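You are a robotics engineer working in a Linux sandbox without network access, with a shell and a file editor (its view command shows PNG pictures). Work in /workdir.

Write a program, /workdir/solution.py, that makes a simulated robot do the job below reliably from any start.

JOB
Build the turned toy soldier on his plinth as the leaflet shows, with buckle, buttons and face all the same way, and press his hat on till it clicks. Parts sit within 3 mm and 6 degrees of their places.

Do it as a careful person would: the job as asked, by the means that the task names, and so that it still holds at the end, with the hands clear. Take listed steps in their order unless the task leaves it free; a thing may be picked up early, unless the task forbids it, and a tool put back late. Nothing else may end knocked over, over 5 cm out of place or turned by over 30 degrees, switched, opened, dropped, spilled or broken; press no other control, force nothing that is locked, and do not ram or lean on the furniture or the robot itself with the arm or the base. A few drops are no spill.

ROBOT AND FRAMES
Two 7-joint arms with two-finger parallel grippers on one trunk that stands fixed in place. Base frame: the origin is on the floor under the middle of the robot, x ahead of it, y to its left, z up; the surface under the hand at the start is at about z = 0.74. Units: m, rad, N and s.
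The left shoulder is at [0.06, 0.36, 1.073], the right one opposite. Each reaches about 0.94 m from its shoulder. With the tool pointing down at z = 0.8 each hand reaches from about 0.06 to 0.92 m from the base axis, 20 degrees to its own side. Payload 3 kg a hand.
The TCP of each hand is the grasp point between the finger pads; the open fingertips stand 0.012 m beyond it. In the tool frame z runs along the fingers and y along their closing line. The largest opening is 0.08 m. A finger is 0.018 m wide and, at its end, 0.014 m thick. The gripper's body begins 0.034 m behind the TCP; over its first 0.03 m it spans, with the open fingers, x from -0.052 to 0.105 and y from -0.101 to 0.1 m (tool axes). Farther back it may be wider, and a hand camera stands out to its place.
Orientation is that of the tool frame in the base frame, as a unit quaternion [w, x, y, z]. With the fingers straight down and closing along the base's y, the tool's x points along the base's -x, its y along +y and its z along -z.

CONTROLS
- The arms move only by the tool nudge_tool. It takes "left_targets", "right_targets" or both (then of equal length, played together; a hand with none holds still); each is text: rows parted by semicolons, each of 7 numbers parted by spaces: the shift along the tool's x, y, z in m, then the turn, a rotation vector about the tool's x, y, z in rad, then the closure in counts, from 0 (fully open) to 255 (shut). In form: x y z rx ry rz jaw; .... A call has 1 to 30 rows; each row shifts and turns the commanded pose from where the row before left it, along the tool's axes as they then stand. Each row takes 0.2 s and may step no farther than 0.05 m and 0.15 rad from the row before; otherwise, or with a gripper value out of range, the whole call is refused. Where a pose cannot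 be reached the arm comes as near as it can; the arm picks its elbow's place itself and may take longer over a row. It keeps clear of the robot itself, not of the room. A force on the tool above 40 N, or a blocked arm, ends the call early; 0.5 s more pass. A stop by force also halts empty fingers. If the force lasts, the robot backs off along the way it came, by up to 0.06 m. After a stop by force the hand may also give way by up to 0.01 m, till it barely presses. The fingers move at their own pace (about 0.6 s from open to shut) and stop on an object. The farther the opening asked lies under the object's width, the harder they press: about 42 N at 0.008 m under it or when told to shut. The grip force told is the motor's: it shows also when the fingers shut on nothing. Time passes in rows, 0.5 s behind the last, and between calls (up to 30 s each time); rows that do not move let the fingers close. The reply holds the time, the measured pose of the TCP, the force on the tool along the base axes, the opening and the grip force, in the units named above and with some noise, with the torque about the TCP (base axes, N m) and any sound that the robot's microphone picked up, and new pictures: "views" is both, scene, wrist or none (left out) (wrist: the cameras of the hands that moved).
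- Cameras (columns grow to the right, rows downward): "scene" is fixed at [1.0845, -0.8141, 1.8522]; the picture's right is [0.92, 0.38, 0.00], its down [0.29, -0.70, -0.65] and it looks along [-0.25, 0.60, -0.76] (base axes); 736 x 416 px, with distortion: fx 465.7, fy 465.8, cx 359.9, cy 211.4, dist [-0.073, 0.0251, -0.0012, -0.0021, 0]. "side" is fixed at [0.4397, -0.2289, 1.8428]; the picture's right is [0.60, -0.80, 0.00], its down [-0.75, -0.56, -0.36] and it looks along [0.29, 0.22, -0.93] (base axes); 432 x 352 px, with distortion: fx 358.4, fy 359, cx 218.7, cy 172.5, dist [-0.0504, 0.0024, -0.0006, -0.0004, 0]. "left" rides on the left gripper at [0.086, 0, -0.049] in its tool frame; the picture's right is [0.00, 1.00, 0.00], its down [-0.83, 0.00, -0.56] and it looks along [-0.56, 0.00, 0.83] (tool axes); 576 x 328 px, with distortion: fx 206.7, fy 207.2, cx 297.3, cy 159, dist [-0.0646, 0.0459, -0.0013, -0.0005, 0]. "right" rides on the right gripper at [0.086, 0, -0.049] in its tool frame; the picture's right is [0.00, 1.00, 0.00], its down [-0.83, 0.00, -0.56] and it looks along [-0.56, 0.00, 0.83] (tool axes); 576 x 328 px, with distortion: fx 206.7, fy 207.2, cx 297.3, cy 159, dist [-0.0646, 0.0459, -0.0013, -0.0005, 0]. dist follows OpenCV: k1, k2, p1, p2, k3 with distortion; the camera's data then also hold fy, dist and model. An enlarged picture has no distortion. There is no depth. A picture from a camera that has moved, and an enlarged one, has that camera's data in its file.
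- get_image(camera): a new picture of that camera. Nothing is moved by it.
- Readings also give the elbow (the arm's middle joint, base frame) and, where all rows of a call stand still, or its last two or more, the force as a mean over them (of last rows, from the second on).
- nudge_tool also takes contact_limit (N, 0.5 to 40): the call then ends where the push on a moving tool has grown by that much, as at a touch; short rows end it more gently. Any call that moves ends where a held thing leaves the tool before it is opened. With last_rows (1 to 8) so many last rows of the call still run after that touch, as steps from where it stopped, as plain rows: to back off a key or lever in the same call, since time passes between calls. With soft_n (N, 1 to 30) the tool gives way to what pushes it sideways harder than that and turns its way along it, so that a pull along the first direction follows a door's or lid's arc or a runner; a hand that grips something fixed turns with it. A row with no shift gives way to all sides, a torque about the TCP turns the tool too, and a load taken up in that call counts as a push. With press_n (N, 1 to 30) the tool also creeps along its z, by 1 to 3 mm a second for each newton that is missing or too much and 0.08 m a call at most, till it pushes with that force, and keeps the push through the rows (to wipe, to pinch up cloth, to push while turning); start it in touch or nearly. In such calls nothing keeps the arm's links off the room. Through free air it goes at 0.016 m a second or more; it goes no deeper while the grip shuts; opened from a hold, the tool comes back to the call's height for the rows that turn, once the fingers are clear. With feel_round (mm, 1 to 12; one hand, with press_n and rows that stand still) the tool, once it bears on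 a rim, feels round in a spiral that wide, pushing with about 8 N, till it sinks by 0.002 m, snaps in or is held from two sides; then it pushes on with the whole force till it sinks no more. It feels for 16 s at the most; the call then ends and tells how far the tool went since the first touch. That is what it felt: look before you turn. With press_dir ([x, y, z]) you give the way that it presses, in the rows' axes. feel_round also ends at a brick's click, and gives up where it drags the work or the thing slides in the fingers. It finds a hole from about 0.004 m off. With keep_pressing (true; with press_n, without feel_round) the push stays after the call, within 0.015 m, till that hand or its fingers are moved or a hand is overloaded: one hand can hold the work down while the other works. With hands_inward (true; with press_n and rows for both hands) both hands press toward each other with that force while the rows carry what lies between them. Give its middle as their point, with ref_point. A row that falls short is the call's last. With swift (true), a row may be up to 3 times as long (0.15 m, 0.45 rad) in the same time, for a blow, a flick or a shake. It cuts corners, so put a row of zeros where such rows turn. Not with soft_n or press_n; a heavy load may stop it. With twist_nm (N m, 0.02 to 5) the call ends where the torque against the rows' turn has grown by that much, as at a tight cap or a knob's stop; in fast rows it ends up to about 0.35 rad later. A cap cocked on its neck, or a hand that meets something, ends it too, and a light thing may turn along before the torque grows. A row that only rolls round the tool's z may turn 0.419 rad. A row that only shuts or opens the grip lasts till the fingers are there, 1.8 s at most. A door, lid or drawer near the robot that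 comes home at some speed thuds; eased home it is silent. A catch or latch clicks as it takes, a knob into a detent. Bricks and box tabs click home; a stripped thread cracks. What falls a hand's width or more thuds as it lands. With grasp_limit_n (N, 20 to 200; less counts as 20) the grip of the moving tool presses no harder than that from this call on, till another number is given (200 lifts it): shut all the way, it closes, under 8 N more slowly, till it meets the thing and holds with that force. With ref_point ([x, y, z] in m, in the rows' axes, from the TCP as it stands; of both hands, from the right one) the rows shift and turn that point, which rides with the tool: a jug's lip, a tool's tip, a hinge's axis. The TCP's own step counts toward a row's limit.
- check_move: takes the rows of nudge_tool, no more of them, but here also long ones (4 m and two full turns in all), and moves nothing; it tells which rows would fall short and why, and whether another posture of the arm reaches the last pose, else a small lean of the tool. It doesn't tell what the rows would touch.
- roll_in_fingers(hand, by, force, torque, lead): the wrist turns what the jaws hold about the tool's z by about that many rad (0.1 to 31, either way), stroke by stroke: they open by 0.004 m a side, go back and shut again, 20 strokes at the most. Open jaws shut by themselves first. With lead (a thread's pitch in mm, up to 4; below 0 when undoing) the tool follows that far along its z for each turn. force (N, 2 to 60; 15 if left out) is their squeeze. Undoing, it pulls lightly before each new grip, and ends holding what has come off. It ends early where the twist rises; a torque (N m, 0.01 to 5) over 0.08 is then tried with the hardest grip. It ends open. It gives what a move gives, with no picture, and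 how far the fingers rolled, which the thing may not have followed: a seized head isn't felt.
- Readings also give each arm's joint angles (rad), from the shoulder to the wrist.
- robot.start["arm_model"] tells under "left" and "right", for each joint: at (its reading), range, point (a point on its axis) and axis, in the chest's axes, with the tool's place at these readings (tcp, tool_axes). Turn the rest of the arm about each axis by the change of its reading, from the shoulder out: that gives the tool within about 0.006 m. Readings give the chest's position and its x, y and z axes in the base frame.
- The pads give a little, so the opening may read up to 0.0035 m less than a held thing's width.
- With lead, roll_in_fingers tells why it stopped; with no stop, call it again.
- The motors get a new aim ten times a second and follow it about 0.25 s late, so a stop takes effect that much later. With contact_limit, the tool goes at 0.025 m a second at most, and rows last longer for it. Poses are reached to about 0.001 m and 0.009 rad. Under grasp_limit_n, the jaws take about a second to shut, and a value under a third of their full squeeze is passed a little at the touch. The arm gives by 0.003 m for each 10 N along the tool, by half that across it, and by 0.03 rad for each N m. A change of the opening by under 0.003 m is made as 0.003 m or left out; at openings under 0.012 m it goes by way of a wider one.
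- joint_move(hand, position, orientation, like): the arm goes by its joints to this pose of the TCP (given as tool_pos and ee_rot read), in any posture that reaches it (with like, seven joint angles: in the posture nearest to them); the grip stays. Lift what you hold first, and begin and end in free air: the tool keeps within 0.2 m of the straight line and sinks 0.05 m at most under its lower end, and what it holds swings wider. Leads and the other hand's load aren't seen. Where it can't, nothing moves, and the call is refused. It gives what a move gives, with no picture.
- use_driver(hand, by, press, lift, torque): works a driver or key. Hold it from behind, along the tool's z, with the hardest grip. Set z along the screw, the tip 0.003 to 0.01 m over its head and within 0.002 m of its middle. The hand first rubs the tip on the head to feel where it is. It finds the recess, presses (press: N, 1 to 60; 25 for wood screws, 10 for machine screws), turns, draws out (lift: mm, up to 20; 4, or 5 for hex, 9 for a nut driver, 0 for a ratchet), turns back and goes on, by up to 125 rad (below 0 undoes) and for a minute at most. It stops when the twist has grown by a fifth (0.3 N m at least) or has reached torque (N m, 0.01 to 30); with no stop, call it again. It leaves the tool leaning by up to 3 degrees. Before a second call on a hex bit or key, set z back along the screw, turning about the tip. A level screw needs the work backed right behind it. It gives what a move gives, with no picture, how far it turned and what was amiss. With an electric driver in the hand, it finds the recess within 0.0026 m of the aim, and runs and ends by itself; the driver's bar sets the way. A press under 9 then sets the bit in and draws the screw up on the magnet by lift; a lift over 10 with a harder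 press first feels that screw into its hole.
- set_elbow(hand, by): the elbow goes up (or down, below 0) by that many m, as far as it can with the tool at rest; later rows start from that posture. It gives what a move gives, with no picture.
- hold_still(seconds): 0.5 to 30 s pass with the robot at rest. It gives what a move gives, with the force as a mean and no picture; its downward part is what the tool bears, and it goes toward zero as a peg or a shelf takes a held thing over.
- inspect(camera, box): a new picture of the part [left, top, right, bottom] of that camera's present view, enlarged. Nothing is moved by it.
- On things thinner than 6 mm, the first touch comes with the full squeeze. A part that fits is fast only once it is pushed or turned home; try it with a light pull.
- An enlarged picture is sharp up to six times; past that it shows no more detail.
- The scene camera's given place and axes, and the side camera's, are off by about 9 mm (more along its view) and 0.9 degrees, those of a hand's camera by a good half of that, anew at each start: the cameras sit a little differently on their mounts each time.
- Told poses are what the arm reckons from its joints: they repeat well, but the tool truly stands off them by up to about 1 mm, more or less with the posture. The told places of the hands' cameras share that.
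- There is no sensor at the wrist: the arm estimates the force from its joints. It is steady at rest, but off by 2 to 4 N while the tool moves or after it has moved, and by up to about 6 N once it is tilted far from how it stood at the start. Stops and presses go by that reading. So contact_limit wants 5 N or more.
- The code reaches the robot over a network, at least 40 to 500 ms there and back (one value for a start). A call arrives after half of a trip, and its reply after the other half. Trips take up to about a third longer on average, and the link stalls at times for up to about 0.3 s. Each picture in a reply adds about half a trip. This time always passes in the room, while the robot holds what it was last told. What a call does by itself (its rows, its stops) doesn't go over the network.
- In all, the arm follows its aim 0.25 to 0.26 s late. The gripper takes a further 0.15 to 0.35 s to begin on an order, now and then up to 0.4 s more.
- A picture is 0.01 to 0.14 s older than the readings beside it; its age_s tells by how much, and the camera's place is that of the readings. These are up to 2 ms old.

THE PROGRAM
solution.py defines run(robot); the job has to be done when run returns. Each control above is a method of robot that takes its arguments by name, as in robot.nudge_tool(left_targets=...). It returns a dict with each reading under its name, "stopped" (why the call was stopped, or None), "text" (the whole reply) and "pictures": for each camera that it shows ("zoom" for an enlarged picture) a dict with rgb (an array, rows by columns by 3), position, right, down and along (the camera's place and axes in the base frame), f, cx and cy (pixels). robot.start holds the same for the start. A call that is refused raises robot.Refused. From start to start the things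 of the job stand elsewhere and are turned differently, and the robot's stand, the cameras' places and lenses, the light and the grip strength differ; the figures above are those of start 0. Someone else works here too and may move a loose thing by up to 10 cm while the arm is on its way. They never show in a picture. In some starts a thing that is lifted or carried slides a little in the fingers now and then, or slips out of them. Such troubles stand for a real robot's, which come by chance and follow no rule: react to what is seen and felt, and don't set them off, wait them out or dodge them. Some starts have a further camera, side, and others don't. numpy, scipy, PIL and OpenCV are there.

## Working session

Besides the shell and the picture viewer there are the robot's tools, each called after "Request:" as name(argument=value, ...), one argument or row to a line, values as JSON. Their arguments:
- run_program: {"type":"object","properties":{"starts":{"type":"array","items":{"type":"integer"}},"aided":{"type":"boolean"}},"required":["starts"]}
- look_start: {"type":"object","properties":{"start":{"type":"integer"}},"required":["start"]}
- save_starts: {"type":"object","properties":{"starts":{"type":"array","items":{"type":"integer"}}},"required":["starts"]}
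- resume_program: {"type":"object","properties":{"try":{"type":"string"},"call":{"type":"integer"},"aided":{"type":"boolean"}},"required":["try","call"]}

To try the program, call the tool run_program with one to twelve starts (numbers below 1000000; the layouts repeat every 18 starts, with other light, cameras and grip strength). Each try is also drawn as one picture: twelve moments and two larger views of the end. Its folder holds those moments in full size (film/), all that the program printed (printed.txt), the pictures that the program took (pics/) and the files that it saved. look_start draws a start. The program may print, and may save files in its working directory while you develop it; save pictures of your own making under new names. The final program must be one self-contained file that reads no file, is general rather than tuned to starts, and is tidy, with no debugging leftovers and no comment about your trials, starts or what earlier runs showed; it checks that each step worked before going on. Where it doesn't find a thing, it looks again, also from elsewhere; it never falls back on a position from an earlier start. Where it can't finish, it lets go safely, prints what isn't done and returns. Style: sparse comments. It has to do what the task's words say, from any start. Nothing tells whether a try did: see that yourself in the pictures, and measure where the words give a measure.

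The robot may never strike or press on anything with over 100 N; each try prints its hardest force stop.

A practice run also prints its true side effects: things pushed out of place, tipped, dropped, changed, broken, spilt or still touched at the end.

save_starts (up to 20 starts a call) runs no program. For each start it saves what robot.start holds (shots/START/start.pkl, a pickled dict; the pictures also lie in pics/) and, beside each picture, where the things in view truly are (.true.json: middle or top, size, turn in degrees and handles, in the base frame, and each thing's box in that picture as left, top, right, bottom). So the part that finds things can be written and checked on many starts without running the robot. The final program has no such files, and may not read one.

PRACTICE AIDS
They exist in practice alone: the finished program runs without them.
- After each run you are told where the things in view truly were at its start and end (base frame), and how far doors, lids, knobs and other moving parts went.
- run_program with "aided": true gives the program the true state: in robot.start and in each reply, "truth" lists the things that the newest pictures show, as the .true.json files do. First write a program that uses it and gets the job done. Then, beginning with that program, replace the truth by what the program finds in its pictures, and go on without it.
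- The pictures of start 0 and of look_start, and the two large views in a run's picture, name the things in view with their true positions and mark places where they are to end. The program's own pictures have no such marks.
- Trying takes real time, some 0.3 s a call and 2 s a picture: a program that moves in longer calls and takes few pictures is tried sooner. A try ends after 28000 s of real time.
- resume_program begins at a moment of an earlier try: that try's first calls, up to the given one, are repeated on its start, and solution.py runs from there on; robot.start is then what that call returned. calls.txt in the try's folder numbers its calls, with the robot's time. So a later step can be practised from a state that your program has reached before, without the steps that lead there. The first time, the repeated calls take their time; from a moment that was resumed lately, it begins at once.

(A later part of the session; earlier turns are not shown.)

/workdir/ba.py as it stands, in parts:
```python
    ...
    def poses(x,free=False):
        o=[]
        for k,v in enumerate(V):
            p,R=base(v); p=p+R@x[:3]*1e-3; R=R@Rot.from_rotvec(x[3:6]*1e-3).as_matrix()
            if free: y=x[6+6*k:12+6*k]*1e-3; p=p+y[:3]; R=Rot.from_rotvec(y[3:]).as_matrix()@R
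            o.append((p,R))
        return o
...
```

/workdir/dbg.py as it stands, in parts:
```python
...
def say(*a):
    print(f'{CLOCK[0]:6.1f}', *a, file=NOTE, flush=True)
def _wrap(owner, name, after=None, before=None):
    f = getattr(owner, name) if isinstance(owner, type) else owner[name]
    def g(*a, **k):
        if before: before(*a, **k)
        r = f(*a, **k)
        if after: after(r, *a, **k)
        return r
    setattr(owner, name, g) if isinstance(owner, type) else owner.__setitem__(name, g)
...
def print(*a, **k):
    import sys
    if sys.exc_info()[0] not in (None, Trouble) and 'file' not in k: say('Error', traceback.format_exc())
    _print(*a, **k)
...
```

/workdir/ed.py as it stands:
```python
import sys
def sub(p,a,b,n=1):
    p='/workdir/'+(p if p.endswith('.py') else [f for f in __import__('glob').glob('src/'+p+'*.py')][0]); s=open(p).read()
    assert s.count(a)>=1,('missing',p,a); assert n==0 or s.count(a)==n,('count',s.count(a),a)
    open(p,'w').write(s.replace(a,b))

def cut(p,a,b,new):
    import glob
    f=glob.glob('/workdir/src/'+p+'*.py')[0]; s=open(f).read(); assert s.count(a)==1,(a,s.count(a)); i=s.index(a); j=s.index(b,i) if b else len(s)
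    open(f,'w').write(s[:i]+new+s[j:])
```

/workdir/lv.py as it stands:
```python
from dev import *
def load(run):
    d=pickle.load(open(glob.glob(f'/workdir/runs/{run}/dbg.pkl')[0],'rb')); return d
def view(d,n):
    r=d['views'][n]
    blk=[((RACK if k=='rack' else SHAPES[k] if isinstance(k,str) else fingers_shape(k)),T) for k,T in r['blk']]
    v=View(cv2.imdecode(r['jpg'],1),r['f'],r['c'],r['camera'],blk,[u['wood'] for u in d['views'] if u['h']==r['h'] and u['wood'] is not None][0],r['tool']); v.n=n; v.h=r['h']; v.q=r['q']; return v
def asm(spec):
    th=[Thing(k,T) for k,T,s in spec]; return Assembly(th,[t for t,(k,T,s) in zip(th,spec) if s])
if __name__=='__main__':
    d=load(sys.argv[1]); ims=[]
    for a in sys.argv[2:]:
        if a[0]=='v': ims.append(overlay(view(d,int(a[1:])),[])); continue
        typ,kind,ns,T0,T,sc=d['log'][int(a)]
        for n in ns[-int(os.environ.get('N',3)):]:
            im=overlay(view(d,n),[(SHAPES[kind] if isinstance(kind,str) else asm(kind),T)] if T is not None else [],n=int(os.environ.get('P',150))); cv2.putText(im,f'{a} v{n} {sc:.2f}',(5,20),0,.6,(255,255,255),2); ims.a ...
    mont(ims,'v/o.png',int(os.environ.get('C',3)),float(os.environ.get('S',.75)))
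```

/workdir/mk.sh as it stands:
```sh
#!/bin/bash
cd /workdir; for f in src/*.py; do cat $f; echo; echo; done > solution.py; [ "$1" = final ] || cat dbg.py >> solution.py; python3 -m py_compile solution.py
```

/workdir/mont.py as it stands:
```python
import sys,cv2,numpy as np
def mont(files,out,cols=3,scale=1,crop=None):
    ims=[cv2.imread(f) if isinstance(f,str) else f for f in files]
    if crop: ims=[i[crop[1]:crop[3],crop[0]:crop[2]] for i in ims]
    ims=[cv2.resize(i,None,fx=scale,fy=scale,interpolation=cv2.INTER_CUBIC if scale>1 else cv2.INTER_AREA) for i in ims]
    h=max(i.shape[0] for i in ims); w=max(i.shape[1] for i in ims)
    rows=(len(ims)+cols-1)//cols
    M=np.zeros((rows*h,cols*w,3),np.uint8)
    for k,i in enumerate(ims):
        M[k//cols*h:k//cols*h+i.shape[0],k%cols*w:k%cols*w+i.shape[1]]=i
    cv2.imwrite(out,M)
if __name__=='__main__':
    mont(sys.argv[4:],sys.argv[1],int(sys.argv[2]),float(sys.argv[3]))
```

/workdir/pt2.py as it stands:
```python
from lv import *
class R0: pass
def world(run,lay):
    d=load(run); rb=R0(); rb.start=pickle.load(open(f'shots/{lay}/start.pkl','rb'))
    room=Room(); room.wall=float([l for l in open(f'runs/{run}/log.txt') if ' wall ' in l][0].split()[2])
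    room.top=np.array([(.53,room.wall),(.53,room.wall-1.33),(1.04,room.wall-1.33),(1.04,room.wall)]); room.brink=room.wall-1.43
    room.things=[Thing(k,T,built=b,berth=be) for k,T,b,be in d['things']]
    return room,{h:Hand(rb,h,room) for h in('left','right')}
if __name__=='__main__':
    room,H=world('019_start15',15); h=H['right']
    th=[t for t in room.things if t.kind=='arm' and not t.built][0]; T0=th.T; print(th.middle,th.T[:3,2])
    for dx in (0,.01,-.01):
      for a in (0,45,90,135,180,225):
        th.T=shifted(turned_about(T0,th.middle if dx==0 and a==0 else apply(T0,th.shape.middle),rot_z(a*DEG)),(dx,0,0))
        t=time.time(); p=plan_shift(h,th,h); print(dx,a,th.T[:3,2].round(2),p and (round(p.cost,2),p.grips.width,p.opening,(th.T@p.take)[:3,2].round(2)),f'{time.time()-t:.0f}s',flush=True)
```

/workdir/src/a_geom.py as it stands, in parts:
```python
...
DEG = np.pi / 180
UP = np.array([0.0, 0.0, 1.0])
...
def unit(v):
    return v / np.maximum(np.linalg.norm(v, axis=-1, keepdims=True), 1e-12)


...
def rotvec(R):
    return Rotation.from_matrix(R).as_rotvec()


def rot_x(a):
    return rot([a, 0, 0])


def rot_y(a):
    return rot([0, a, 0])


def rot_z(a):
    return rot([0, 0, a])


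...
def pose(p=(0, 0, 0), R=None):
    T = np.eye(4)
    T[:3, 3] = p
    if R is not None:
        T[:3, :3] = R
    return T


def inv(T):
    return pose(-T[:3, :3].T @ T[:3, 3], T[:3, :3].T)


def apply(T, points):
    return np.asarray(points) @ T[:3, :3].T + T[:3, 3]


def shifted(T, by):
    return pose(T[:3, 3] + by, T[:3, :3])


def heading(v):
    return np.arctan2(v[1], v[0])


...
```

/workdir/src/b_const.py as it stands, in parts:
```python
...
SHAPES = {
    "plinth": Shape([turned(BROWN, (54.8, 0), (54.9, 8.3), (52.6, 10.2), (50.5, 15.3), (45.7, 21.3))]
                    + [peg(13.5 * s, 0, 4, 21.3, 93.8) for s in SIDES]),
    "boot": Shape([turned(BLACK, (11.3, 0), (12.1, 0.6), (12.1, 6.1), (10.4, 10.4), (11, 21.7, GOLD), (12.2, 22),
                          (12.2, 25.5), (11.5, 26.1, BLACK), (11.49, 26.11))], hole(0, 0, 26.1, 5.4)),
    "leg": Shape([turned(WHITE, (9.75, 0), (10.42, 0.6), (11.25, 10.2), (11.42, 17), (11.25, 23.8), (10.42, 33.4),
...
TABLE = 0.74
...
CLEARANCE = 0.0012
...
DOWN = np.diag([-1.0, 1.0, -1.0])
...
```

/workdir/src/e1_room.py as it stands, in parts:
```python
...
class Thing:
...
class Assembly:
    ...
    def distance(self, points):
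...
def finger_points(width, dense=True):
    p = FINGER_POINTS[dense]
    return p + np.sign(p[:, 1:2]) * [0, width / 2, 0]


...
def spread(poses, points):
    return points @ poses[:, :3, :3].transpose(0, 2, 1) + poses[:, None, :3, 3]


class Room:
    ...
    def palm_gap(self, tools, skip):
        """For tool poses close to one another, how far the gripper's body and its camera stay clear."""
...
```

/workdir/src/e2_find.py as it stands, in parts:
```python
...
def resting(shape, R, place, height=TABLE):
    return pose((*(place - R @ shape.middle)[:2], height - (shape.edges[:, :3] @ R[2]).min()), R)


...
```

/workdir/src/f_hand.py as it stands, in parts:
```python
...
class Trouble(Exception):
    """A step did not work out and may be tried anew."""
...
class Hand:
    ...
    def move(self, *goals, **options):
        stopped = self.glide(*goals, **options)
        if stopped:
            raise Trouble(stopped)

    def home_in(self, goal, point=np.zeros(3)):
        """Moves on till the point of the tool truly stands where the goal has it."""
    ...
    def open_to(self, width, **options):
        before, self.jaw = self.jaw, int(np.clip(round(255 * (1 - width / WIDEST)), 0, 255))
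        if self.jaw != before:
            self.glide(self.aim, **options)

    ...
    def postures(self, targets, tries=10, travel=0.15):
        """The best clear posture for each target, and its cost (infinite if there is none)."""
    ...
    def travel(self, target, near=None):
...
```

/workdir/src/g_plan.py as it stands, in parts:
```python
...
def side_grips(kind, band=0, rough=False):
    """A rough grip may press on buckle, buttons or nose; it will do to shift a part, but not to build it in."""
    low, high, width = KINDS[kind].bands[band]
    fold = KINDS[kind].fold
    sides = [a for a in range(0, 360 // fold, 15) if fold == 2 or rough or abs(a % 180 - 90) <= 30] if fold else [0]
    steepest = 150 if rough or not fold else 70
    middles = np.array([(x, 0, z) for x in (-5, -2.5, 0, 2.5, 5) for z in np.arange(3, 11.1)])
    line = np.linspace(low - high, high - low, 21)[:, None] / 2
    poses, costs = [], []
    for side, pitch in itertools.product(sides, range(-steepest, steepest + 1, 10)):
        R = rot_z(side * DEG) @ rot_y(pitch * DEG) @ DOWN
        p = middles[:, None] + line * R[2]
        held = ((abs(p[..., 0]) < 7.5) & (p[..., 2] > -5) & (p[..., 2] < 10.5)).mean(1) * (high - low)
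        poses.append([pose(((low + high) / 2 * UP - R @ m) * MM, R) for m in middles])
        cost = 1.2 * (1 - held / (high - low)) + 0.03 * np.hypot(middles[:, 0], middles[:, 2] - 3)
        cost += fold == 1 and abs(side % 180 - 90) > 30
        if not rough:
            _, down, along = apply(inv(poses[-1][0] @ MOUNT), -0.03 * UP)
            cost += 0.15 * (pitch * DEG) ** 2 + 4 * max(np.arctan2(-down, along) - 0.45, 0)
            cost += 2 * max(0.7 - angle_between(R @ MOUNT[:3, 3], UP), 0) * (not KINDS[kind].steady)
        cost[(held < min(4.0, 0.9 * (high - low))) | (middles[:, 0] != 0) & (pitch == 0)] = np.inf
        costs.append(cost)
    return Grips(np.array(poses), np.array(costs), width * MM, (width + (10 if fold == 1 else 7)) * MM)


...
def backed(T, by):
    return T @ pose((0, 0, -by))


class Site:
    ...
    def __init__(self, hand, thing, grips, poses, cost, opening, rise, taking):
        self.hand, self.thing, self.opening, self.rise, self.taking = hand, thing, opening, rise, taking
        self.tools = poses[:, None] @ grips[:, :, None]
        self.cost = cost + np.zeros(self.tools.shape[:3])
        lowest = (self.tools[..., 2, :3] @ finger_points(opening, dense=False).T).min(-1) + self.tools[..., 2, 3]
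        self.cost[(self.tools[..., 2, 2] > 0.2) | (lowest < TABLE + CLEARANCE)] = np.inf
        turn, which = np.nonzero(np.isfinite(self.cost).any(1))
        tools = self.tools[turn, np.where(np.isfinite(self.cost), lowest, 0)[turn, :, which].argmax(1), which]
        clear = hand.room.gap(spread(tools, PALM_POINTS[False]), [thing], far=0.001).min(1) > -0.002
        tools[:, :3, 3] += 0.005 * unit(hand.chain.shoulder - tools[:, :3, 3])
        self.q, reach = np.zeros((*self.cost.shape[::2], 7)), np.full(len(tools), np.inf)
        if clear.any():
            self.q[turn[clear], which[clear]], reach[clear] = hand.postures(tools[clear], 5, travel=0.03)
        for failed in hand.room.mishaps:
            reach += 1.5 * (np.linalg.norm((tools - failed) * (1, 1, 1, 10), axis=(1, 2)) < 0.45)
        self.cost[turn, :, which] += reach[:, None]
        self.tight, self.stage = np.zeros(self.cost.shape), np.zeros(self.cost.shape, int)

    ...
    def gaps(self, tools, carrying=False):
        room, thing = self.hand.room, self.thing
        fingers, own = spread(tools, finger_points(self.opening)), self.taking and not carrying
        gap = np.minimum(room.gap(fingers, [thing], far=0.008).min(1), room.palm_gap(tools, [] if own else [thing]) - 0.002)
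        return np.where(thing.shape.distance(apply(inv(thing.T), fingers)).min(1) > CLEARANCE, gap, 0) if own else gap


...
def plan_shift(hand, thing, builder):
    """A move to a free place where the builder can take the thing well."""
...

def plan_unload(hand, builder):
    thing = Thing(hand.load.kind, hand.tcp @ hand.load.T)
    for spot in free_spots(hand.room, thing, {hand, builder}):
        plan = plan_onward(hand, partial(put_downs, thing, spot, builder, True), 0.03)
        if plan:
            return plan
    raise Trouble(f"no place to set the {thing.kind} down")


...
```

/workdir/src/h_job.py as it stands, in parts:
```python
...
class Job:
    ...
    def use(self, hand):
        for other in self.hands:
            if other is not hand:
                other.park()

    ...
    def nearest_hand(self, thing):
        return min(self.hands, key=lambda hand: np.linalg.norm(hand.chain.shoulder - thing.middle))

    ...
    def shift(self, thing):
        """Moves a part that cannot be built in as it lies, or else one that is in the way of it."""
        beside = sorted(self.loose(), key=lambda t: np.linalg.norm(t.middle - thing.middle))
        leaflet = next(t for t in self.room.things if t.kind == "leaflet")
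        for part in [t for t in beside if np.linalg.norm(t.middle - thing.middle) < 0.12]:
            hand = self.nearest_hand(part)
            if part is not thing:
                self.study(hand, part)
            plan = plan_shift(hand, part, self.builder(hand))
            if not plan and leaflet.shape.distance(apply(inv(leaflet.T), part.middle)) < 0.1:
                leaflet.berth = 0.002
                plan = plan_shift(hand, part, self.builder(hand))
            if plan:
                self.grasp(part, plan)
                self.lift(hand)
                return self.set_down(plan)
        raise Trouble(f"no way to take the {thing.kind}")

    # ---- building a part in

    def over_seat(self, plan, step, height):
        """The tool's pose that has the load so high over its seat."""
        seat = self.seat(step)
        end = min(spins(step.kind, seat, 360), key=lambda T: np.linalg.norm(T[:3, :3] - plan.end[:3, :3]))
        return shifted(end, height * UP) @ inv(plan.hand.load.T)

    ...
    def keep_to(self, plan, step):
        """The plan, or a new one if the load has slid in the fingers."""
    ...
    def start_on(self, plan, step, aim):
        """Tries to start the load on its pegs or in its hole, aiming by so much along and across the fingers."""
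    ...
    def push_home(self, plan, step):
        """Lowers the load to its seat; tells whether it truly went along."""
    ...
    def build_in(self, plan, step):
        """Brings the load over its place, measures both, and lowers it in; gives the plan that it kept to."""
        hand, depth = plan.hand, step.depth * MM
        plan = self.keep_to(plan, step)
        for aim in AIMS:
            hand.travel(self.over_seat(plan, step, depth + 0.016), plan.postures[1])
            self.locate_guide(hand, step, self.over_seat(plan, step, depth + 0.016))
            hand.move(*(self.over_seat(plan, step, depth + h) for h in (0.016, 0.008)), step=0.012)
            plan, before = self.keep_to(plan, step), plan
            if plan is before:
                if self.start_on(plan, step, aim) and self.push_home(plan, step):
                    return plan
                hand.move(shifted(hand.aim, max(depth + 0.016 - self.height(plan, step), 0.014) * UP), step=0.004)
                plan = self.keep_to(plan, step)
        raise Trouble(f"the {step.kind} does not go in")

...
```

Request:
run_program(
  starts=[0,36],
)

```text
start 0: the program ran to its end; ended at 73 s after 59 calls; force stops 0; side effects: none; picture: runs/027_start0/film.png
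truly, at the start (base frame, m): dowelled plinth middle [0.694, 0.064, 0.787], turned 148.0 degrees; boot middle [0.618, 0.276, 0.762], turned -117.0 degrees; trouser leg middle [0.615, 0.342, 0.766], turned 70.0 degrees; boot middle [0.633, 0.473, 0.753], turned 121.0 degrees; trouser leg middle [0.82, 0.458, 0.751], turned 0.0 degrees; coat skirt middle [0.747, 0.203, 0.768], turned -88.0 degrees; belt middle [0.759, 0.39, 0.753], turned -120.0 degrees; buttoned chest middle [0.889, 0.418, 0.77], turned 75.0 degrees; shoulder yoke middle [0.734, 0.46, 0.751], turned -169.0 degrees; arm middle [0.895, -0.366, 0.749], turned 145.0 degrees; arm middle [0.795, -0.172, 0.758], turned -146.0 degrees; painted head middle [0.652, -0.212, 0.774], turned 152.0 degrees; hat brim middle [0.657, -0.343, 0.759], turned -93.0 degrees; plume middle [0.82, -0.3, 0.768], turned 102.0 degrees; tall hat middle [0.757, -0.383, 0.766], turned 172.0 degrees; soldier head board middle [0.736, -0.261, 0.758], turned -93.0 degrees
truly, at the end (base frame, m): dowelled plinth middle [0.694, 0.064, 0.787], turned 148.0 degrees; boot middle [0.618, 0.276, 0.762], turned -117.0 degrees; trouser leg middle [0.615, 0.342, 0.766], turned 70.0 degrees; boot middle [0.633, 0.473, 0.753], turned 121.0 degrees; trouser leg middle [0.82, 0.458, 0.751], turned 0.0 degrees; coat skirt middle [0.747, 0.203, 0.768], turned -88.0 degrees; belt middle [0.759, 0.39, 0.753], turned -120.0 degrees; buttoned chest middle [0.889, 0.418, 0.77], turned 75.0 degrees; shoulder yoke middle [0.734, 0.46, 0.751], turned -169.0 degrees; arm middle [0.895, -0.366, 0.749], turned 145.0 degrees; arm middle [0.795, -0.172, 0.758], turned -146.0 degrees; painted head middle [0.652, -0.212, 0.774], turned 152.0 degrees;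 hat brim middle [0.657, -0.343, 0.759], turned -93.0 degrees; plume middle [0.82, -0.3, 0.768], turned 102.0 degrees; tall hat middle [0.757, -0.383, 0.766], turned 172.0 degrees; soldier head board middle [0.736, -0.261, 0.758], turned -93.0 degrees
left [-1.2 -0.  -0.5] 755.2/755.4:3 754.4/754.2:3 753.6/754.1:3 752.8/753.3:3 752.0/752.2:2 751.2/752.0:5 750.4/752.0:5 749.6/752.0:8 748.8/752.0:10 748.0/752.0:12
right [ 0.1 -1.1 -0.1] 755.2/755.1:0 754.4/754.3:-1 753.6/754.3:-0 752.8/752.8:0 752.0/752.1:1 751.2/752.0:3 750.4/752.0:6 749.6/752.0:5 748.8/752.0:8 748.0/752.0:10 747.2/752.0:12
done 0 clock 73 real 49 cpu 0 views 2

start 36: the program ran to its end; ended at 85 s after 61 calls; force stops 0; side effects: none; picture: runs/027_start36/film.png
truly, at the start (base frame, m): dowelled plinth middle [0.694, 0.064, 0.787], turned 148.0 degrees; boot middle [0.618, 0.276, 0.762], turned -117.0 degrees; trouser leg middle [0.615, 0.342, 0.766], turned 70.0 degrees; boot middle [0.633, 0.473, 0.753], turned 121.0 degrees; trouser leg middle [0.82, 0.458, 0.751], turned 0.0 degrees; coat skirt middle [0.747, 0.203, 0.768], turned -88.0 degrees; belt middle [0.759, 0.39, 0.753], turned -120.0 degrees; buttoned chest middle [0.889, 0.418, 0.77], turned 75.0 degrees; shoulder yoke middle [0.734, 0.46, 0.751], turned -169.0 degrees; arm middle [0.895, -0.366, 0.749], turned 145.0 degrees; arm middle [0.795, -0.172, 0.758], turned -146.0 degrees; painted head middle [0.652, -0.212, 0.774], turned 152.0 degrees; hat brim middle [0.657, -0.343, 0.759], turned -93.0 degrees; plume middle [0.82, -0.3, 0.768], turned 102.0 degrees; tall hat middle [0.757, -0.383, 0.766], turned 172.0 degrees; soldier body board middle [0.74, 0.303, 0.744], turned -90.0 degrees
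truly, at the end (base frame, m): dowelled plinth middle [0.694, 0.064, 0.787], turned 148.0 degrees; boot middle [0.618, 0.276, 0.762], turned -117.0 degrees; trouser leg middle [0.615, 0.342, 0.766], turned 70.0 degrees; boot middle [0.633, 0.473, 0.753], turned 121.0 degrees; trouser leg middle [0.82, 0.458, 0.751], turned 0.0 degrees; coat skirt middle [0.747, 0.203, 0.768], turned -88.0 degrees; belt middle [0.759, 0.39, 0.753], turned -120.0 degrees; buttoned chest middle [0.889, 0.418, 0.77], turned 75.0 degrees; shoulder yoke middle [0.734, 0.46, 0.751], turned -169.0 degrees; arm middle [0.895, -0.366, 0.749], turned 145.0 degrees; arm middle [0.795, -0.172, 0.758], turned -146.0 degrees; painted head middle [0.652, -0.212, 0.774], turned 152.0 degrees; hat brim middle [0.657, -0.343, 0.759], turned -93.0 degrees; plume middle [0.82, -0.3, 0.768], turned 102.0 degrees; tall hat middle [0.757, -0.383, 0.766], turned 172.0 degrees; soldier head board middle [0.736, -0.261, 0.758], turned -93.0 degrees
left [-0.  -0.8 -0.7] 755.2/755.2:-1 754.4/754.5:-1 753.6/753.5:-2 752.8/752.3:-2 752.0/752.2:-2 751.2/751.6:-0 750.4/751.5:2 749.6/751.5:3 748.8/751.5:5 748.0/751.5:8 747.2/751.5:8 746.4/751.5:10
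right [0.8 0.3 0.1] 755.2/755.6:1 754.4/754.4:1 753.6/754.3:1 752.8/752.9:2 752.0/752.6:4 751.2/752.6:5 750.4/752.6:8 749.6/752.6:10 748.8/752.6:10 748.0/752.6:12
done 0 clock 85 real 58 cpu 0 views 2
```

```bash
cd /workdir; grep -A75 "do_step brim" runs/019_start17/log.txt | grep "brim\|PLAN\|open\|glide" | cut -c1-170 | head -40; cat pt.py
```

```text
1191.9 do_step brim
1191.9 study brim
1197.5   pin 168 brim [203] 0.73 [ 682.1 -321.   759.4] tilt 0.1 yaw 2.9
1204.5   pin 169 brim [203, 204] 0.76 [ 682.6 -321.5  759.1] tilt 0.2 yaw -0.2
1204.5 PLAN right brim cost 0.26 rough False w 52 open 59 toolz [0.0, 0.0, -1.0] -> [-0.0, 0.0, -1.0] end [715.2   7.3 934.1]
1204.5 grasp brim
1209.0   open 59 -> 58.5
1211.2   measure 170 brim [205] 0.76 d [ 0.2 -0.5  1.4] r [ 0.1  0.1 -0. ]
1211.2   measure 171 brim [205] 0.76 d [ 0. -0.  0.] r [-0.  0. -0.]
1213.5   glide {'step': 0.005, 'contact_limit': 9} tcp [ 682.9 -322.3  787.1] miss d [ 0.1 -0.2 -0.3] r [0.1 0.2 0. ] F [-0.3  0.   0.4] w 58.5
1216.2   glide {'step': 0.003, 'contact_limit': 7} tcp [ 683.5 -322.5  773.2] miss d [ 0.8 -0.5 -0.1] r [0.1 0.2 0.1] F [-0.2  1.5  1.9] w 58.5
1217.9   glide {'step': 0.0012, 'contact_limit': 7} tcp [ 681.8 -322.   767.1] miss d [-0.2 -0.5 -0.4] r [0.1 0.2 0.1] F [0.9 1.1 1.6] w 58.5
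1219.1   measure 172 brim [205, 206] 0.77 d [ 0.  -0.1 -0.1] r [-0.  0.  0.]
1219.1   measure 173 brim [206] 0.78 d [ 0.  -0.1 -0. ] r [-0.1 -0.   0. ]
1221.1   open 0 -> 50.9
1224.2 build_in brim
1225.4   held 174 brim [207] 0.85 d [-0.  -0.1 -0.7] r [-1.7 -0.1  0.1]
1230.8   open 59 -> 58.9
      brim 0.83 [ 690.2 -300.7  760.4] tilt 14
1256.8 do_step brim
1256.8 study brim
1269.9   pin 175 brim [220] 0.78 [ 690.  -301.1  757.2] tilt 14.5 yaw 169.0
1277.7   pin 176 brim [220, 222] 0.75 [ 690.6 -301.2  757.1] tilt 14.3 yaw 169.2
1277.7 PLAN right brim cost 0.50 rough False w 52 open 59 toolz [0.04, 0.27, -0.96] -> [-0.32, 0.39, -0.86] end [715.2   7.3 934.1]
1277.7 grasp brim
1283.1   open 59 -> 58.9
1286.3   measure 178 brim [224] 0.71 d [-0.2 -0.4  0.5] r [ 0.   0.1 -0. ]
1286.3   measure 179 brim [224] 0.71 d [-0. -0.  0.] r [-0.  0.  0.]
1288.7   glide {'step': 0.005, 'contact_limit': 9} tcp [ 690.3 -305.2  786.6] miss d [ 0.3 -0.5  0.4] r [-0.1  0.   0.1] F [0.7 0.5 0.6] w 58.9
1291.3   glide {'step': 0.003, 'contact_limit': 7} tcp [ 690.6 -300.5  772.7] miss d [ 0.2 -0.1  0.1] r [-0.1  0.   0.1] F [0.3 1.1 1.2] w 58.9
1293.0   glide {'step': 0.0012, 'contact_limit': 7} tcp [ 690.6 -299.6  766.2] miss d [-0.1 -0.4 -0.6] r [-0.1  0.   0.1] F [-0.2  2.3  0.8] w 58.9
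1294.2   measure 180 brim [224, 225] 0.70 d [ 0.  -0.  -0.1] r [ 0. -0. -0.]
1294.2   measure 181 brim [225] 0.69 d [ 0.  -0.1 -0. ] r [-0. -0.  0.]
1296.5   open 0 -> 47.3
1299.5 build_in brim
1300.7   held 182 brim [226] 0.82 d [-0.4 -0.  -0.4] r [0.  0.1 0. ]
1306.5 locate_guide brim
1317.8   held 185 brim [229] 0.86 d [-0.1 -0.   0.1] r [-0.   0.1  0. ]
1317.8 start_on brim
1324.1   glide {'step': 0.001, 'contact_limit': 6} tcp [716.2   7.6 954.3] miss d [-0.2  0.1 -0.1] r [ 0.1 -0.  -0.1] F [2.  1.1 1.7] w 47.3
from dev import *
class R0: pass
LAY={s%18:s for s in SURV}
def world(lay):
    rb=R0(); rb.start=pickle.load(open(f'shots/{lay}/start.pkl','rb'))
    room=Room(); tr=truth(lay)
    F=pickle.load(open(f'v/F{LAY[lay]}.pkl','rb'))
    room.wall=WALL[lay]-.01; room.top=np.array([(.53,room.wall),(.53,room.wall-1.33),(1.04,room.wall-1.33),(1.04,room.wall)])
    for k,T,sc in F:
        th=Thing(k,T,sc,berth=.012 if k=='leaflet' else 0 if k in FLAT else .001)
        if k in KINDS:
            t=min([t for t in tr if t['kind']==k],key=lambda t:np.linalg.norm(th.middle-t['centre']))
            if t['tilt']==0: th.T=truepose(t)
            else:
                R=T[:3,:3]
                if t['tilt']<45:
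                    b=min([b for b in F if b[0] in FLAT],key=lambda b:np.linalg.norm(b[1][:3,3]-T[:3,3]))
                    l=apply(inv(b[1]),t['centre']); d=np.zeros(3); i=abs(l[:2]).argmax(); d[i]=np.sign(l[i]); d=b[1][:3,:3]@d
                    R=rot(np.cross(UP,d)*t['tilt']*DEG)@rot_z(t['yaw']*DEG)
                else:
                    a=R[:,2].copy(); a[2]=0; a=unit(a)*np.sin(t['tilt']*DEG)+UP*np.cos(t['tilt']*DEG); R=swing(R[:,2],a)@R
                th.T=pose(np.array(t['centre'])-R@[0,0,t['size'][2]/2],R)
        room.things.append(th)
    return rb,room
WALL={19%18:.64,0:.69,4:.74,10:.54,24%18:.59,25%18:.64,26%18:.69,2:.64,3:.64,5:.64,11:.59,12:.74,13:.64,14:.64}
if __name__=='__main__':
  for lay in map(int,sys.argv[1:]):
    rb,room=world(lay); H={h:Hand(rb,h,room) for h in('left','right')}
    pl=[t for t in room.things if t.kind=='plinth'][0]; pl.built=True; pl.berth=0
    if pl.T[0,1]<0: pl.T=pl.T@pose(R=rot_z(np.pi))
    out=[]; t0=time.time()
    for st in STEPS:
        if os.environ.get('K',st.kind)!=st.kind:
            th=[t for t in room.things if t.kind==st.kind and not t.built][0]; th.T=[t for t in room.things if t.kind==st.guide][0].T@pose(np.array(st.seat)*MM); th.built=True; th.berth=0; continue
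        g=[t for t in room.things if t.kind==st.guide][0]; seat=g.T@pose(np.array(st.seat)*MM)
        th=[t for t in room.things if t.kind==st.kind and not t.built][0]
        h=H['left' if th.middle[1]>0 else 'right']
        dz=room.gap(apply(th.T,th.shape.edges[:,:3]),[t for t in room.things if t.kind not in FLAT]).min()
        if abs(dz)<.003: th.T=shifted(th.T,-dz*UP)
        far=lambda h:np.linalg.norm((pl.T[:3,3]-h.chain.shoulder)[:2])
        b=h if far(h)<.78 else min(H.values(),key=far)
        p=plan_step(h,th,st,seat) or (plan_step(b,th,st,seat) if b is not h else None)
        for n in range(2):
            if p is None or p.cost>3:
                t1=time.time(); p2=plan_shift(h,th,b)
                if p2: out.append(f'[shift {p2.cost:.1f} w{p2.grips.width*1e3:.0f} o{p2.opening*1e3:.0f} {time.time()-t1:.0f}s]'); th.T=shifted(p2.end,-(.001 if p2.end[2,2]>.7 else .003)*UP); p=plan_step(b,th,st,seat)
                else: break
        if p is None: out.append(f'{st.kind} NONE at {th.middle} ax {th.T[:3,2]}')
        else:
            pit=np.arctan2(p.grip[0,2],-p.grip[2,2]) if not KINDS[st.kind].fold else angle_between(p.grip[:3,2],-UP)
            p.cost>1.3 and out.append(f'{st.kind} {p.cost:.1f}/{pit/DEG:.0f}°/{(p.end[2,3]-seat[2,3])*1e3:.0f}')
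        th.T=seat; th.built=True; th.berth=0
    print(lay,f'{time.time()-t0:.0f}s',' | '.join(out),flush=True)
```

```bash
cd /workdir; cat > /tmp/e.py <<'EOF'
from ed import *
sub('g_', "(p[..., 2] > -5) & (p[..., 2] < 10.5))", "(p[..., 2] > -5) & (p[..., 2] < np.minimum(11.6, 17 - abs(p[..., 0]))))")
sub('g_', '''        self.tools = poses[:, None] @ grips[:, :, None]
''', '''        self.tools = poses[:, None] @ grips[:, :, None]
        self.dip = 1.1 * CLEARANCE * taking  # to take a flat part deeply, the fingertips may graze what it lies on
''')
sub('g_', "(lowest < TABLE + CLEARANCE)] = np.inf", "(lowest + self.dip < TABLE + CLEARANCE)] = np.inf")
sub('g_', '''        gap = np.minimum(room.gap(fingers, [thing], far=0.008).min(1), room.palm_gap(tools, [] if own else [thing]) - 0.002)
''', '''        gap = room.gap(fingers + self.dip * UP, [thing], far=0.008).min(1)
        gap = np.minimum(gap, room.palm_gap(tools, [] if own else [thing]) - 0.002)
''')
sub('g_', '''def plan_unload(hand, builder):
''', '''def plan_drag(hand, thing):
    """For a part beyond a grip's reach: the tool's pose with the shut fingertips on its top, and the way to draw it in."""
    room, spots, inward = hand.room, thing.shape.spots, unit((hand.chain.shoulder - thing.middle) * (1, 1, 0))
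    points, ways = apply(thing.T, spots[:, :3]), np.arange(0.005, 0.05, 0.005)[:, None] * inward
    ways = ways[np.cumprod(room.gap(points + ways[:, None] + 0.002 * UP, [thing]).min(1) > 0.0005) > 0]
    tops = points[spots[:, 3:6] @ thing.T[2, :3] > 0.9]
    tops = tops[np.argsort(np.linalg.norm((tops - thing.middle)[:, :2], axis=1))]
    R, fingers = rot_z(heading(inward)) @ rot_y(45 * DEG) @ DOWN, finger_points(0.0)
    tip = fingers[(fingers @ R[2]).argmin()] * (1, 0, 1)
    tools = np.array([pose(top - R @ tip, R) for top in tops])
    q, cost = hand.postures(tools @ pose(R.T @ (-0.002 * UP)), 5)
    for tool, posture in zip(tools[np.isfinite(cost)], q[np.isfinite(cost)]) if len(ways) else ():
        path = np.array([shifted(tool, way + 0.002 * UP) for way in (0 * UP, *ways)])
        if (thing.shape.distance(apply(inv(thing.T) @ path[0], fingers)).min() > CLEARANCE
                and min(room.gap(spread(path, fingers), [thing]).min(), room.palm_gap(path, []).min()) > 0.003):
            return tool, posture, ways[-1]
    return None


def plan_unload(hand, builder):
''')
sub('h_', '''        raise Trouble(f"no way to take the {thing.kind}")

''', '''        self.drag(self.nearest_hand(thing), thing)

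    def drag(self, hand, thing):
        plan = plan_drag(hand, thing)
        if plan is None:
            raise Trouble(f"no way to take the {thing.kind}")
        tool, posture, way = plan
        self.use(hand)
        hand.open_to(0.0)
        hand.travel(shifted(backed(tool, 0.03), 0.02 * UP), posture)
        hand.home_in(shifted(tool, 0.006 * UP))
        hand.move(shifted(hand.aim, -0.0085 * UP), step=0.002)
        hand.move(shifted(hand.aim, way), step=0.004)
        hand.move(shifted(backed(hand.aim, 0.03), 0.02 * UP), step=0.008)
        thing.T, thing.berth = shifted(thing.T, way), 0.004

''')
sub('h_', '''            plan, before = self.keep_to(plan, step), plan
            if plan is before:
                if self.start_on(plan, step, aim) and self.push_home(plan, step):
''', '''            plan, before = self.keep_to(plan, step), plan
            above = self.over_seat(plan, step, depth + 0.008)
            if np.linalg.norm(rotvec((inv(hand.tcp) @ above)[:3, :3])) < 12 * DEG:
                if plan is not before:
                    hand.move(above, step=0.003)
                if self.start_on(plan, step, aim) and self.push_home(plan, step):
''')
EOF
python3 - < /tmp/e.py; ./mk.sh
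cat > t17.py <<'EOF'
from pt2 import *
room,H=world('026_start78',6); h=H['left']
th=[t for t in room.things if t.kind=='yoke'][0]; T0=th.T
for dx in (0,.005,.01,.02):
    th.T=shifted(T0,(dx,0,0)); t=time.time()
    p=plan_shift(h,th,h); d=plan_drag(h,th)
    print(dx,th.middle*1e3,p and p.cost,d and (d[0][:3,3]*1e3,d[1],d[2]*1e3),f'{time.time()-t:.0f}s')
room.things.remove(th)
for k in ('chest','skirt','belt','head','boot','arm'):
  for x in (.95,.96,.97,.98,.99):
    t=Thing(k,resting(SHAPES[k],rot_z(.5)@rot_x(85*DEG*(k=='arm')),np.array([x,.346,0])),berth=.001); room.things.append(t)
    p=plan_shift(h,t,h); d=None if p else plan_drag(h,t); room.things.remove(t)
    print(k,x,'grip' if p else 'drag' if d else '-',end=' | ',flush=True)
  print()
EOF
python3 t17.py
```

```text
0 [959.16 346.04 751.62] 1.9461681845448209 (array([947.88, 326.37, 764.04]), array([ 0.05,  1.54, -0.03,  0.64, -0.01,  0.17, -3.09]), array([-44.99,   0.69,   0.  ])) 1s
0.005 [964.16 346.04 751.62] None (array([949.18, 326.86, 764.05]), array([ 0.05,  1.56, -0.03,  0.6 , -0.01,  0.19, -3.09]), array([-44.99,   0.69,   0.  ])) 1s
0.01 [969.16 346.04 751.62] None (array([950.48, 327.34, 764.07]), array([ 0.05,  1.6 , -0.03,  0.53, -0.01,  0.22, -3.09]), array([-44.99,   0.69,   0.  ])) 1s
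0.02 [979.16 346.04 751.62] None None 1s
chest 0.95 grip | chest 0.96 grip | chest 0.97 drag | chest 0.98 drag | chest 0.99 - | 
skirt 0.95 grip | skirt 0.96 drag | skirt 0.97 drag | skirt 0.98 - | skirt 0.99 - | 
belt 0.95 grip | belt 0.96 drag | belt 0.97 drag | belt 0.98 - | belt 0.99 - | 
head 0.95 grip | head 0.96 grip | head 0.97 drag | head 0.98 drag | head 0.99 - | 
boot 0.95 grip | boot 0.96 grip | boot 0.97 drag | boot 0.98 - | boot 0.99 - | 
arm 0.95 grip | arm 0.96 grip | arm 0.97 drag | arm 0.98 - | arm 0.99 - | 
```

```bash
cd /workdir; grep -n " 73[67]\.[0-9] s" runs/026_start78/calls.txt | tail -2; cat >> dbg.py <<'EOF'
_wrap(globals(), 'plan_drag', lambda r, h, th: say('DRAG', r and (r[0][:3, 3] * 1e3, r[2] * 1e3)))
EOF
./mk.sh; python3 rs.py 026_start78 'job.done = 7; job.surveys = 2;;y = [t for t in room.things if t.kind == "yoke"][0];;job.study(job.hands[0], y);;job.drag(job.hands[0], y);;job.study(job.hands[0], y);;job.do_step(STEPS[7]);;job.leave()'; python3 -m py_compile solution.py
```

```text
441:441 737.0 s hold_still
442:442 737.3 s inspect
```

Request:
save_starts(
  starts=[78],
)

```text
shots/78: start.pkl, pics/000_scene.true.json, pics/000_right.true.json, pics/000_left.true.json, pics/000_side.true.json
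```

Request:
resume_program(
  try="026_start78",
  call=442,
)

```text
start 78: the program ran to its end; ended at 777 s after 20 calls; force stops 0; side effects: none; picture: runs/029_start78/film.png
truly, at the start (base frame, m): dowelled plinth middle [0.73, -0.081, 0.787], turned 126.0 degrees; boot middle [0.577, 0.147, 0.751], turned 94.0 degrees; trouser leg middle [0.774, 0.28, 0.766], turned 35.0 degrees; boot middle [0.644, 0.356, 0.753], turned -74.0 degrees; trouser leg middle [0.859, 0.244, 0.766], turned 1.0 degrees; coat skirt middle [0.652, 0.083, 0.768], turned -60.0 degrees; belt middle [0.743, 0.359, 0.744], turned 114.0 degrees; buttoned chest middle [0.862, 0.057, 0.77], turned -111.0 degrees; shoulder yoke middle [0.869, 0.341, 0.758], turned 94.0 degrees; arm middle [0.785, -0.256, 0.758], turned -150.0 degrees; arm middle [0.873, -0.246, 0.758], turned -178.0 degrees; painted head middle [0.687, -0.314, 0.774], turned -88.0 degrees; hat brim middle [0.683, -0.437, 0.759], turned -86.0 degrees; plume middle [0.71, -0.51, 0.759], turned -72.0 degrees; tall hat middle [0.755, -0.395, 0.766], turned 136.0 degrees; soldier body board middle [0.74, 0.203, 0.744], turned -90.0 degrees
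truly, at the end (base frame, m): dowelled plinth middle [0.728, -0.081, 0.787], turned 126.0 degrees; boot middle [0.736, -0.092, 0.775], turned -2.0 degrees; trouser leg middle [0.72, -0.07, 0.805], turned -52.0 degrees; boot middle [0.72, -0.07, 0.775], turned 120.0 degrees; trouser leg middle [0.736, -0.092, 0.805], turned -47.0 degrees; coat skirt middle [0.727, -0.081, 0.841], turned -54.0 degrees; belt middle [0.728, -0.081, 0.844], turned -54.0 degrees; buttoned chest middle [0.728, -0.081, 0.874], turned -54.0 degrees; shoulder yoke middle [0.952, 0.347, 0.751], turned 85.0 degrees; arm middle [0.785, -0.256, 0.758], turned -150.0 degrees; arm middle [0.873, -0.246, 0.758], turned -178.0 degrees; painted head middle [0.687, -0.314, 0.774], turned -88.0 degrees; hat brim middle [0.683, -0.437, 0.759], turned -86.0 degrees; plume middle [0.71, -0.51, 0.759], turned -72.0 degrees; tall hat middle [0.755, -0.395, 0.766], turned 136.0 degrees; soldier body board middle [0.74, 0.203, 0.744], turned -90.0 degrees
lution.py", line 2320, in _run
    job.study(job.hands[0], y)
    ~~~~~~~~~^^^^^^^^^^^^^^^^^
  File "solution.py", line 2207, in g
    r = f(*a, **k)
  File "solution.py", line 1824, in study
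    raise Trouble(f"the {thing.kind} is not where it was")
<run_path>.Trouble: the yoke is not where it was

done 7 clock 776 real 31 cpu 2 views 3
```

```bash
cd /workdir; cut -c1-180 runs/029_start78/log.txt | head -14; cut -c1-150 runs/029_start78/calls.txt | tail -20; ls runs/029_start78/film; python3 -c "
from dev import *
mont([cv2.imread(f) for f in sorted(glob.glob('runs/029_start78/film/*'))][4:10],'v/o.png',3,.6)"
```

```text
 738.8 study yoke
 741.3   pin 0 yoke [0] 0.76 [959.2 346.1 752.7] tilt 0.2 yaw 82.6
 749.8   pin 1 yoke [0, 1] 0.84 [959.1 346.2 752. ] tilt 0.4 yaw 82.5
 749.8 drag yoke
 749.8 DRAG (array([947.8, 326.5, 764.1]), array([-45. ,   0.7,   0. ]))
 754.4   open 0 -> 0.0
 763.6   homed [0.  0.2 0.2] F [-2.7  0.8  1. ]
 770.7 study yoke
 776.0   pin 2 yoke [2] 0.17 [946.6 347.6 750.7] tilt 7.2 yaw 75.1
 776.0 TROUBLE the yoke is not where it was
 776.0 Traceback (most recent call last):
  File "solution.py", line 2290, in run
    _run(Spy(robot))
    ~~~~^^^^^^^^^^^^
443 738.8 s hold_still
444 740.0 s joint_move
445 741.3 s hold_still
446 741.6 s inspect
447 745.3 s joint_move
448 748.5 s joint_move
449 749.8 s hold_still
450 750.1 s inspect
451 754.4 s nudge_tool
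452 757.6 s joint_move
453 760.7 s joint_move
454 762.7 s nudge_tool
455 763.6 s nudge_tool
456 765.5 s nudge_tool
457 768.6 s nudge_tool
458 770.7 s nudge_tool
459 772.6 s nudge_tool
460 774.7 s joint_move
461 776.0 s hold_still
462 776.2 s inspect
00_0s.png
01_21s.png
02_86s.png
03_116s.png
04_143s.png
05_181s.png
06_254s.png
07_317s.png
08_391s.png
09_486s.png
10_672s.png
11_777s.png
```

View /workdir/v/o.png

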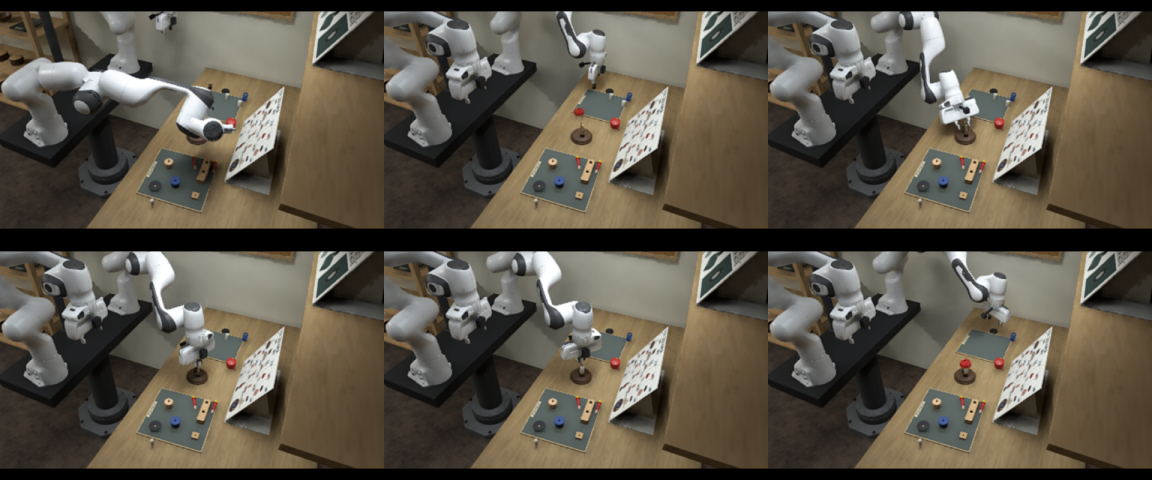

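```bash
cd /workdir; ./mk.sh; python3 rs.py 026_start78 'job.done = 7; job.surveys = 2;;y = [t for t in room.things if t.kind == "yoke"][0]; hand = job.hands[0];;tool, posture, way = plan_drag(hand, y);;hand.open_to(0.0);;hand.travel(shifted(backed(tool, 0.03), 0.02 * UP), posture);;hand.home_in(shifted(tool, 0.006 * UP));;for d in [-.003*UP]*2 + [-.001*UP]*3 + [way/15]*8:;;    hand.move(shifted(hand.aim, d)); v = hand.snap(hand.tcp[:3,3], .04); say(hand.aim[:3,3]*1e3, hand.tcp[:3,3]*1e3, hand.force, _delta(hand.tcp, hand.aim))'; python3 -m py_compile solution.py
```

```text
(no output)
```

Request:
resume_program(
  try="026_start78",
  call=442,
)

```text
start 78: the program ran to its end; ended at 782 s after 43 calls; force stops 0; side effects: none; picture: runs/030_start78/film.png
truly, at the start (base frame, m): dowelled plinth middle [0.73, -0.081, 0.787], turned 126.0 degrees; boot middle [0.577, 0.147, 0.751], turned 94.0 degrees; trouser leg middle [0.774, 0.28, 0.766], turned 35.0 degrees; boot middle [0.644, 0.356, 0.753], turned -74.0 degrees; trouser leg middle [0.859, 0.244, 0.766], turned 1.0 degrees; coat skirt middle [0.652, 0.083, 0.768], turned -60.0 degrees; belt middle [0.743, 0.359, 0.744], turned 114.0 degrees; buttoned chest middle [0.862, 0.057, 0.77], turned -111.0 degrees; shoulder yoke middle [0.869, 0.341, 0.758], turned 94.0 degrees; arm middle [0.785, -0.256, 0.758], turned -150.0 degrees; arm middle [0.873, -0.246, 0.758], turned -178.0 degrees; painted head middle [0.687, -0.314, 0.774], turned -88.0 degrees; hat brim middle [0.683, -0.437, 0.759], turned -86.0 degrees; plume middle [0.71, -0.51, 0.759], turned -72.0 degrees; tall hat middle [0.755, -0.395, 0.766], turned 136.0 degrees; soldier body board middle [0.74, 0.203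, 0.744], turned -90.0 degrees
truly, at the end (base frame, m): dowelled plinth middle [0.728, -0.081, 0.787], turned 126.0 degrees; boot middle [0.736, -0.092, 0.775], turned -2.0 degrees; trouser leg middle [0.72, -0.07, 0.805], turned -52.0 degrees; boot middle [0.72, -0.07, 0.775], turned 120.0 degrees; trouser leg middle [0.736, -0.092, 0.805], turned -47.0 degrees; coat skirt middle [0.727, -0.081, 0.841], turned -54.0 degrees; belt middle [0.728, -0.081, 0.844], turned -54.0 degrees; buttoned chest middle [0.728, -0.081, 0.874], turned -54.0 degrees; shoulder yoke middle [0.955, 0.346, 0.751], turned 83.0 degrees; arm middle [0.785, -0.256, 0.758], turned -150.0 degrees; arm middle [0.873, -0.246, 0.758], turned -178.0 degrees; painted head middle [0.687, -0.314, 0.774], turned -88.0 degrees; hat brim middle [0.683, -0.437, 0.759], turned -86.0 degrees; plume middle [0.71, -0.51, 0.759], turned -72.0 degrees; tall hat middle [0.755, -0.395, 0.766], turned 136.0 degrees; soldier body board middle [0.74, 0.203, 0.744], turned -90.0 degrees
done 7 clock 782 real 49 cpu 0 views 13
```

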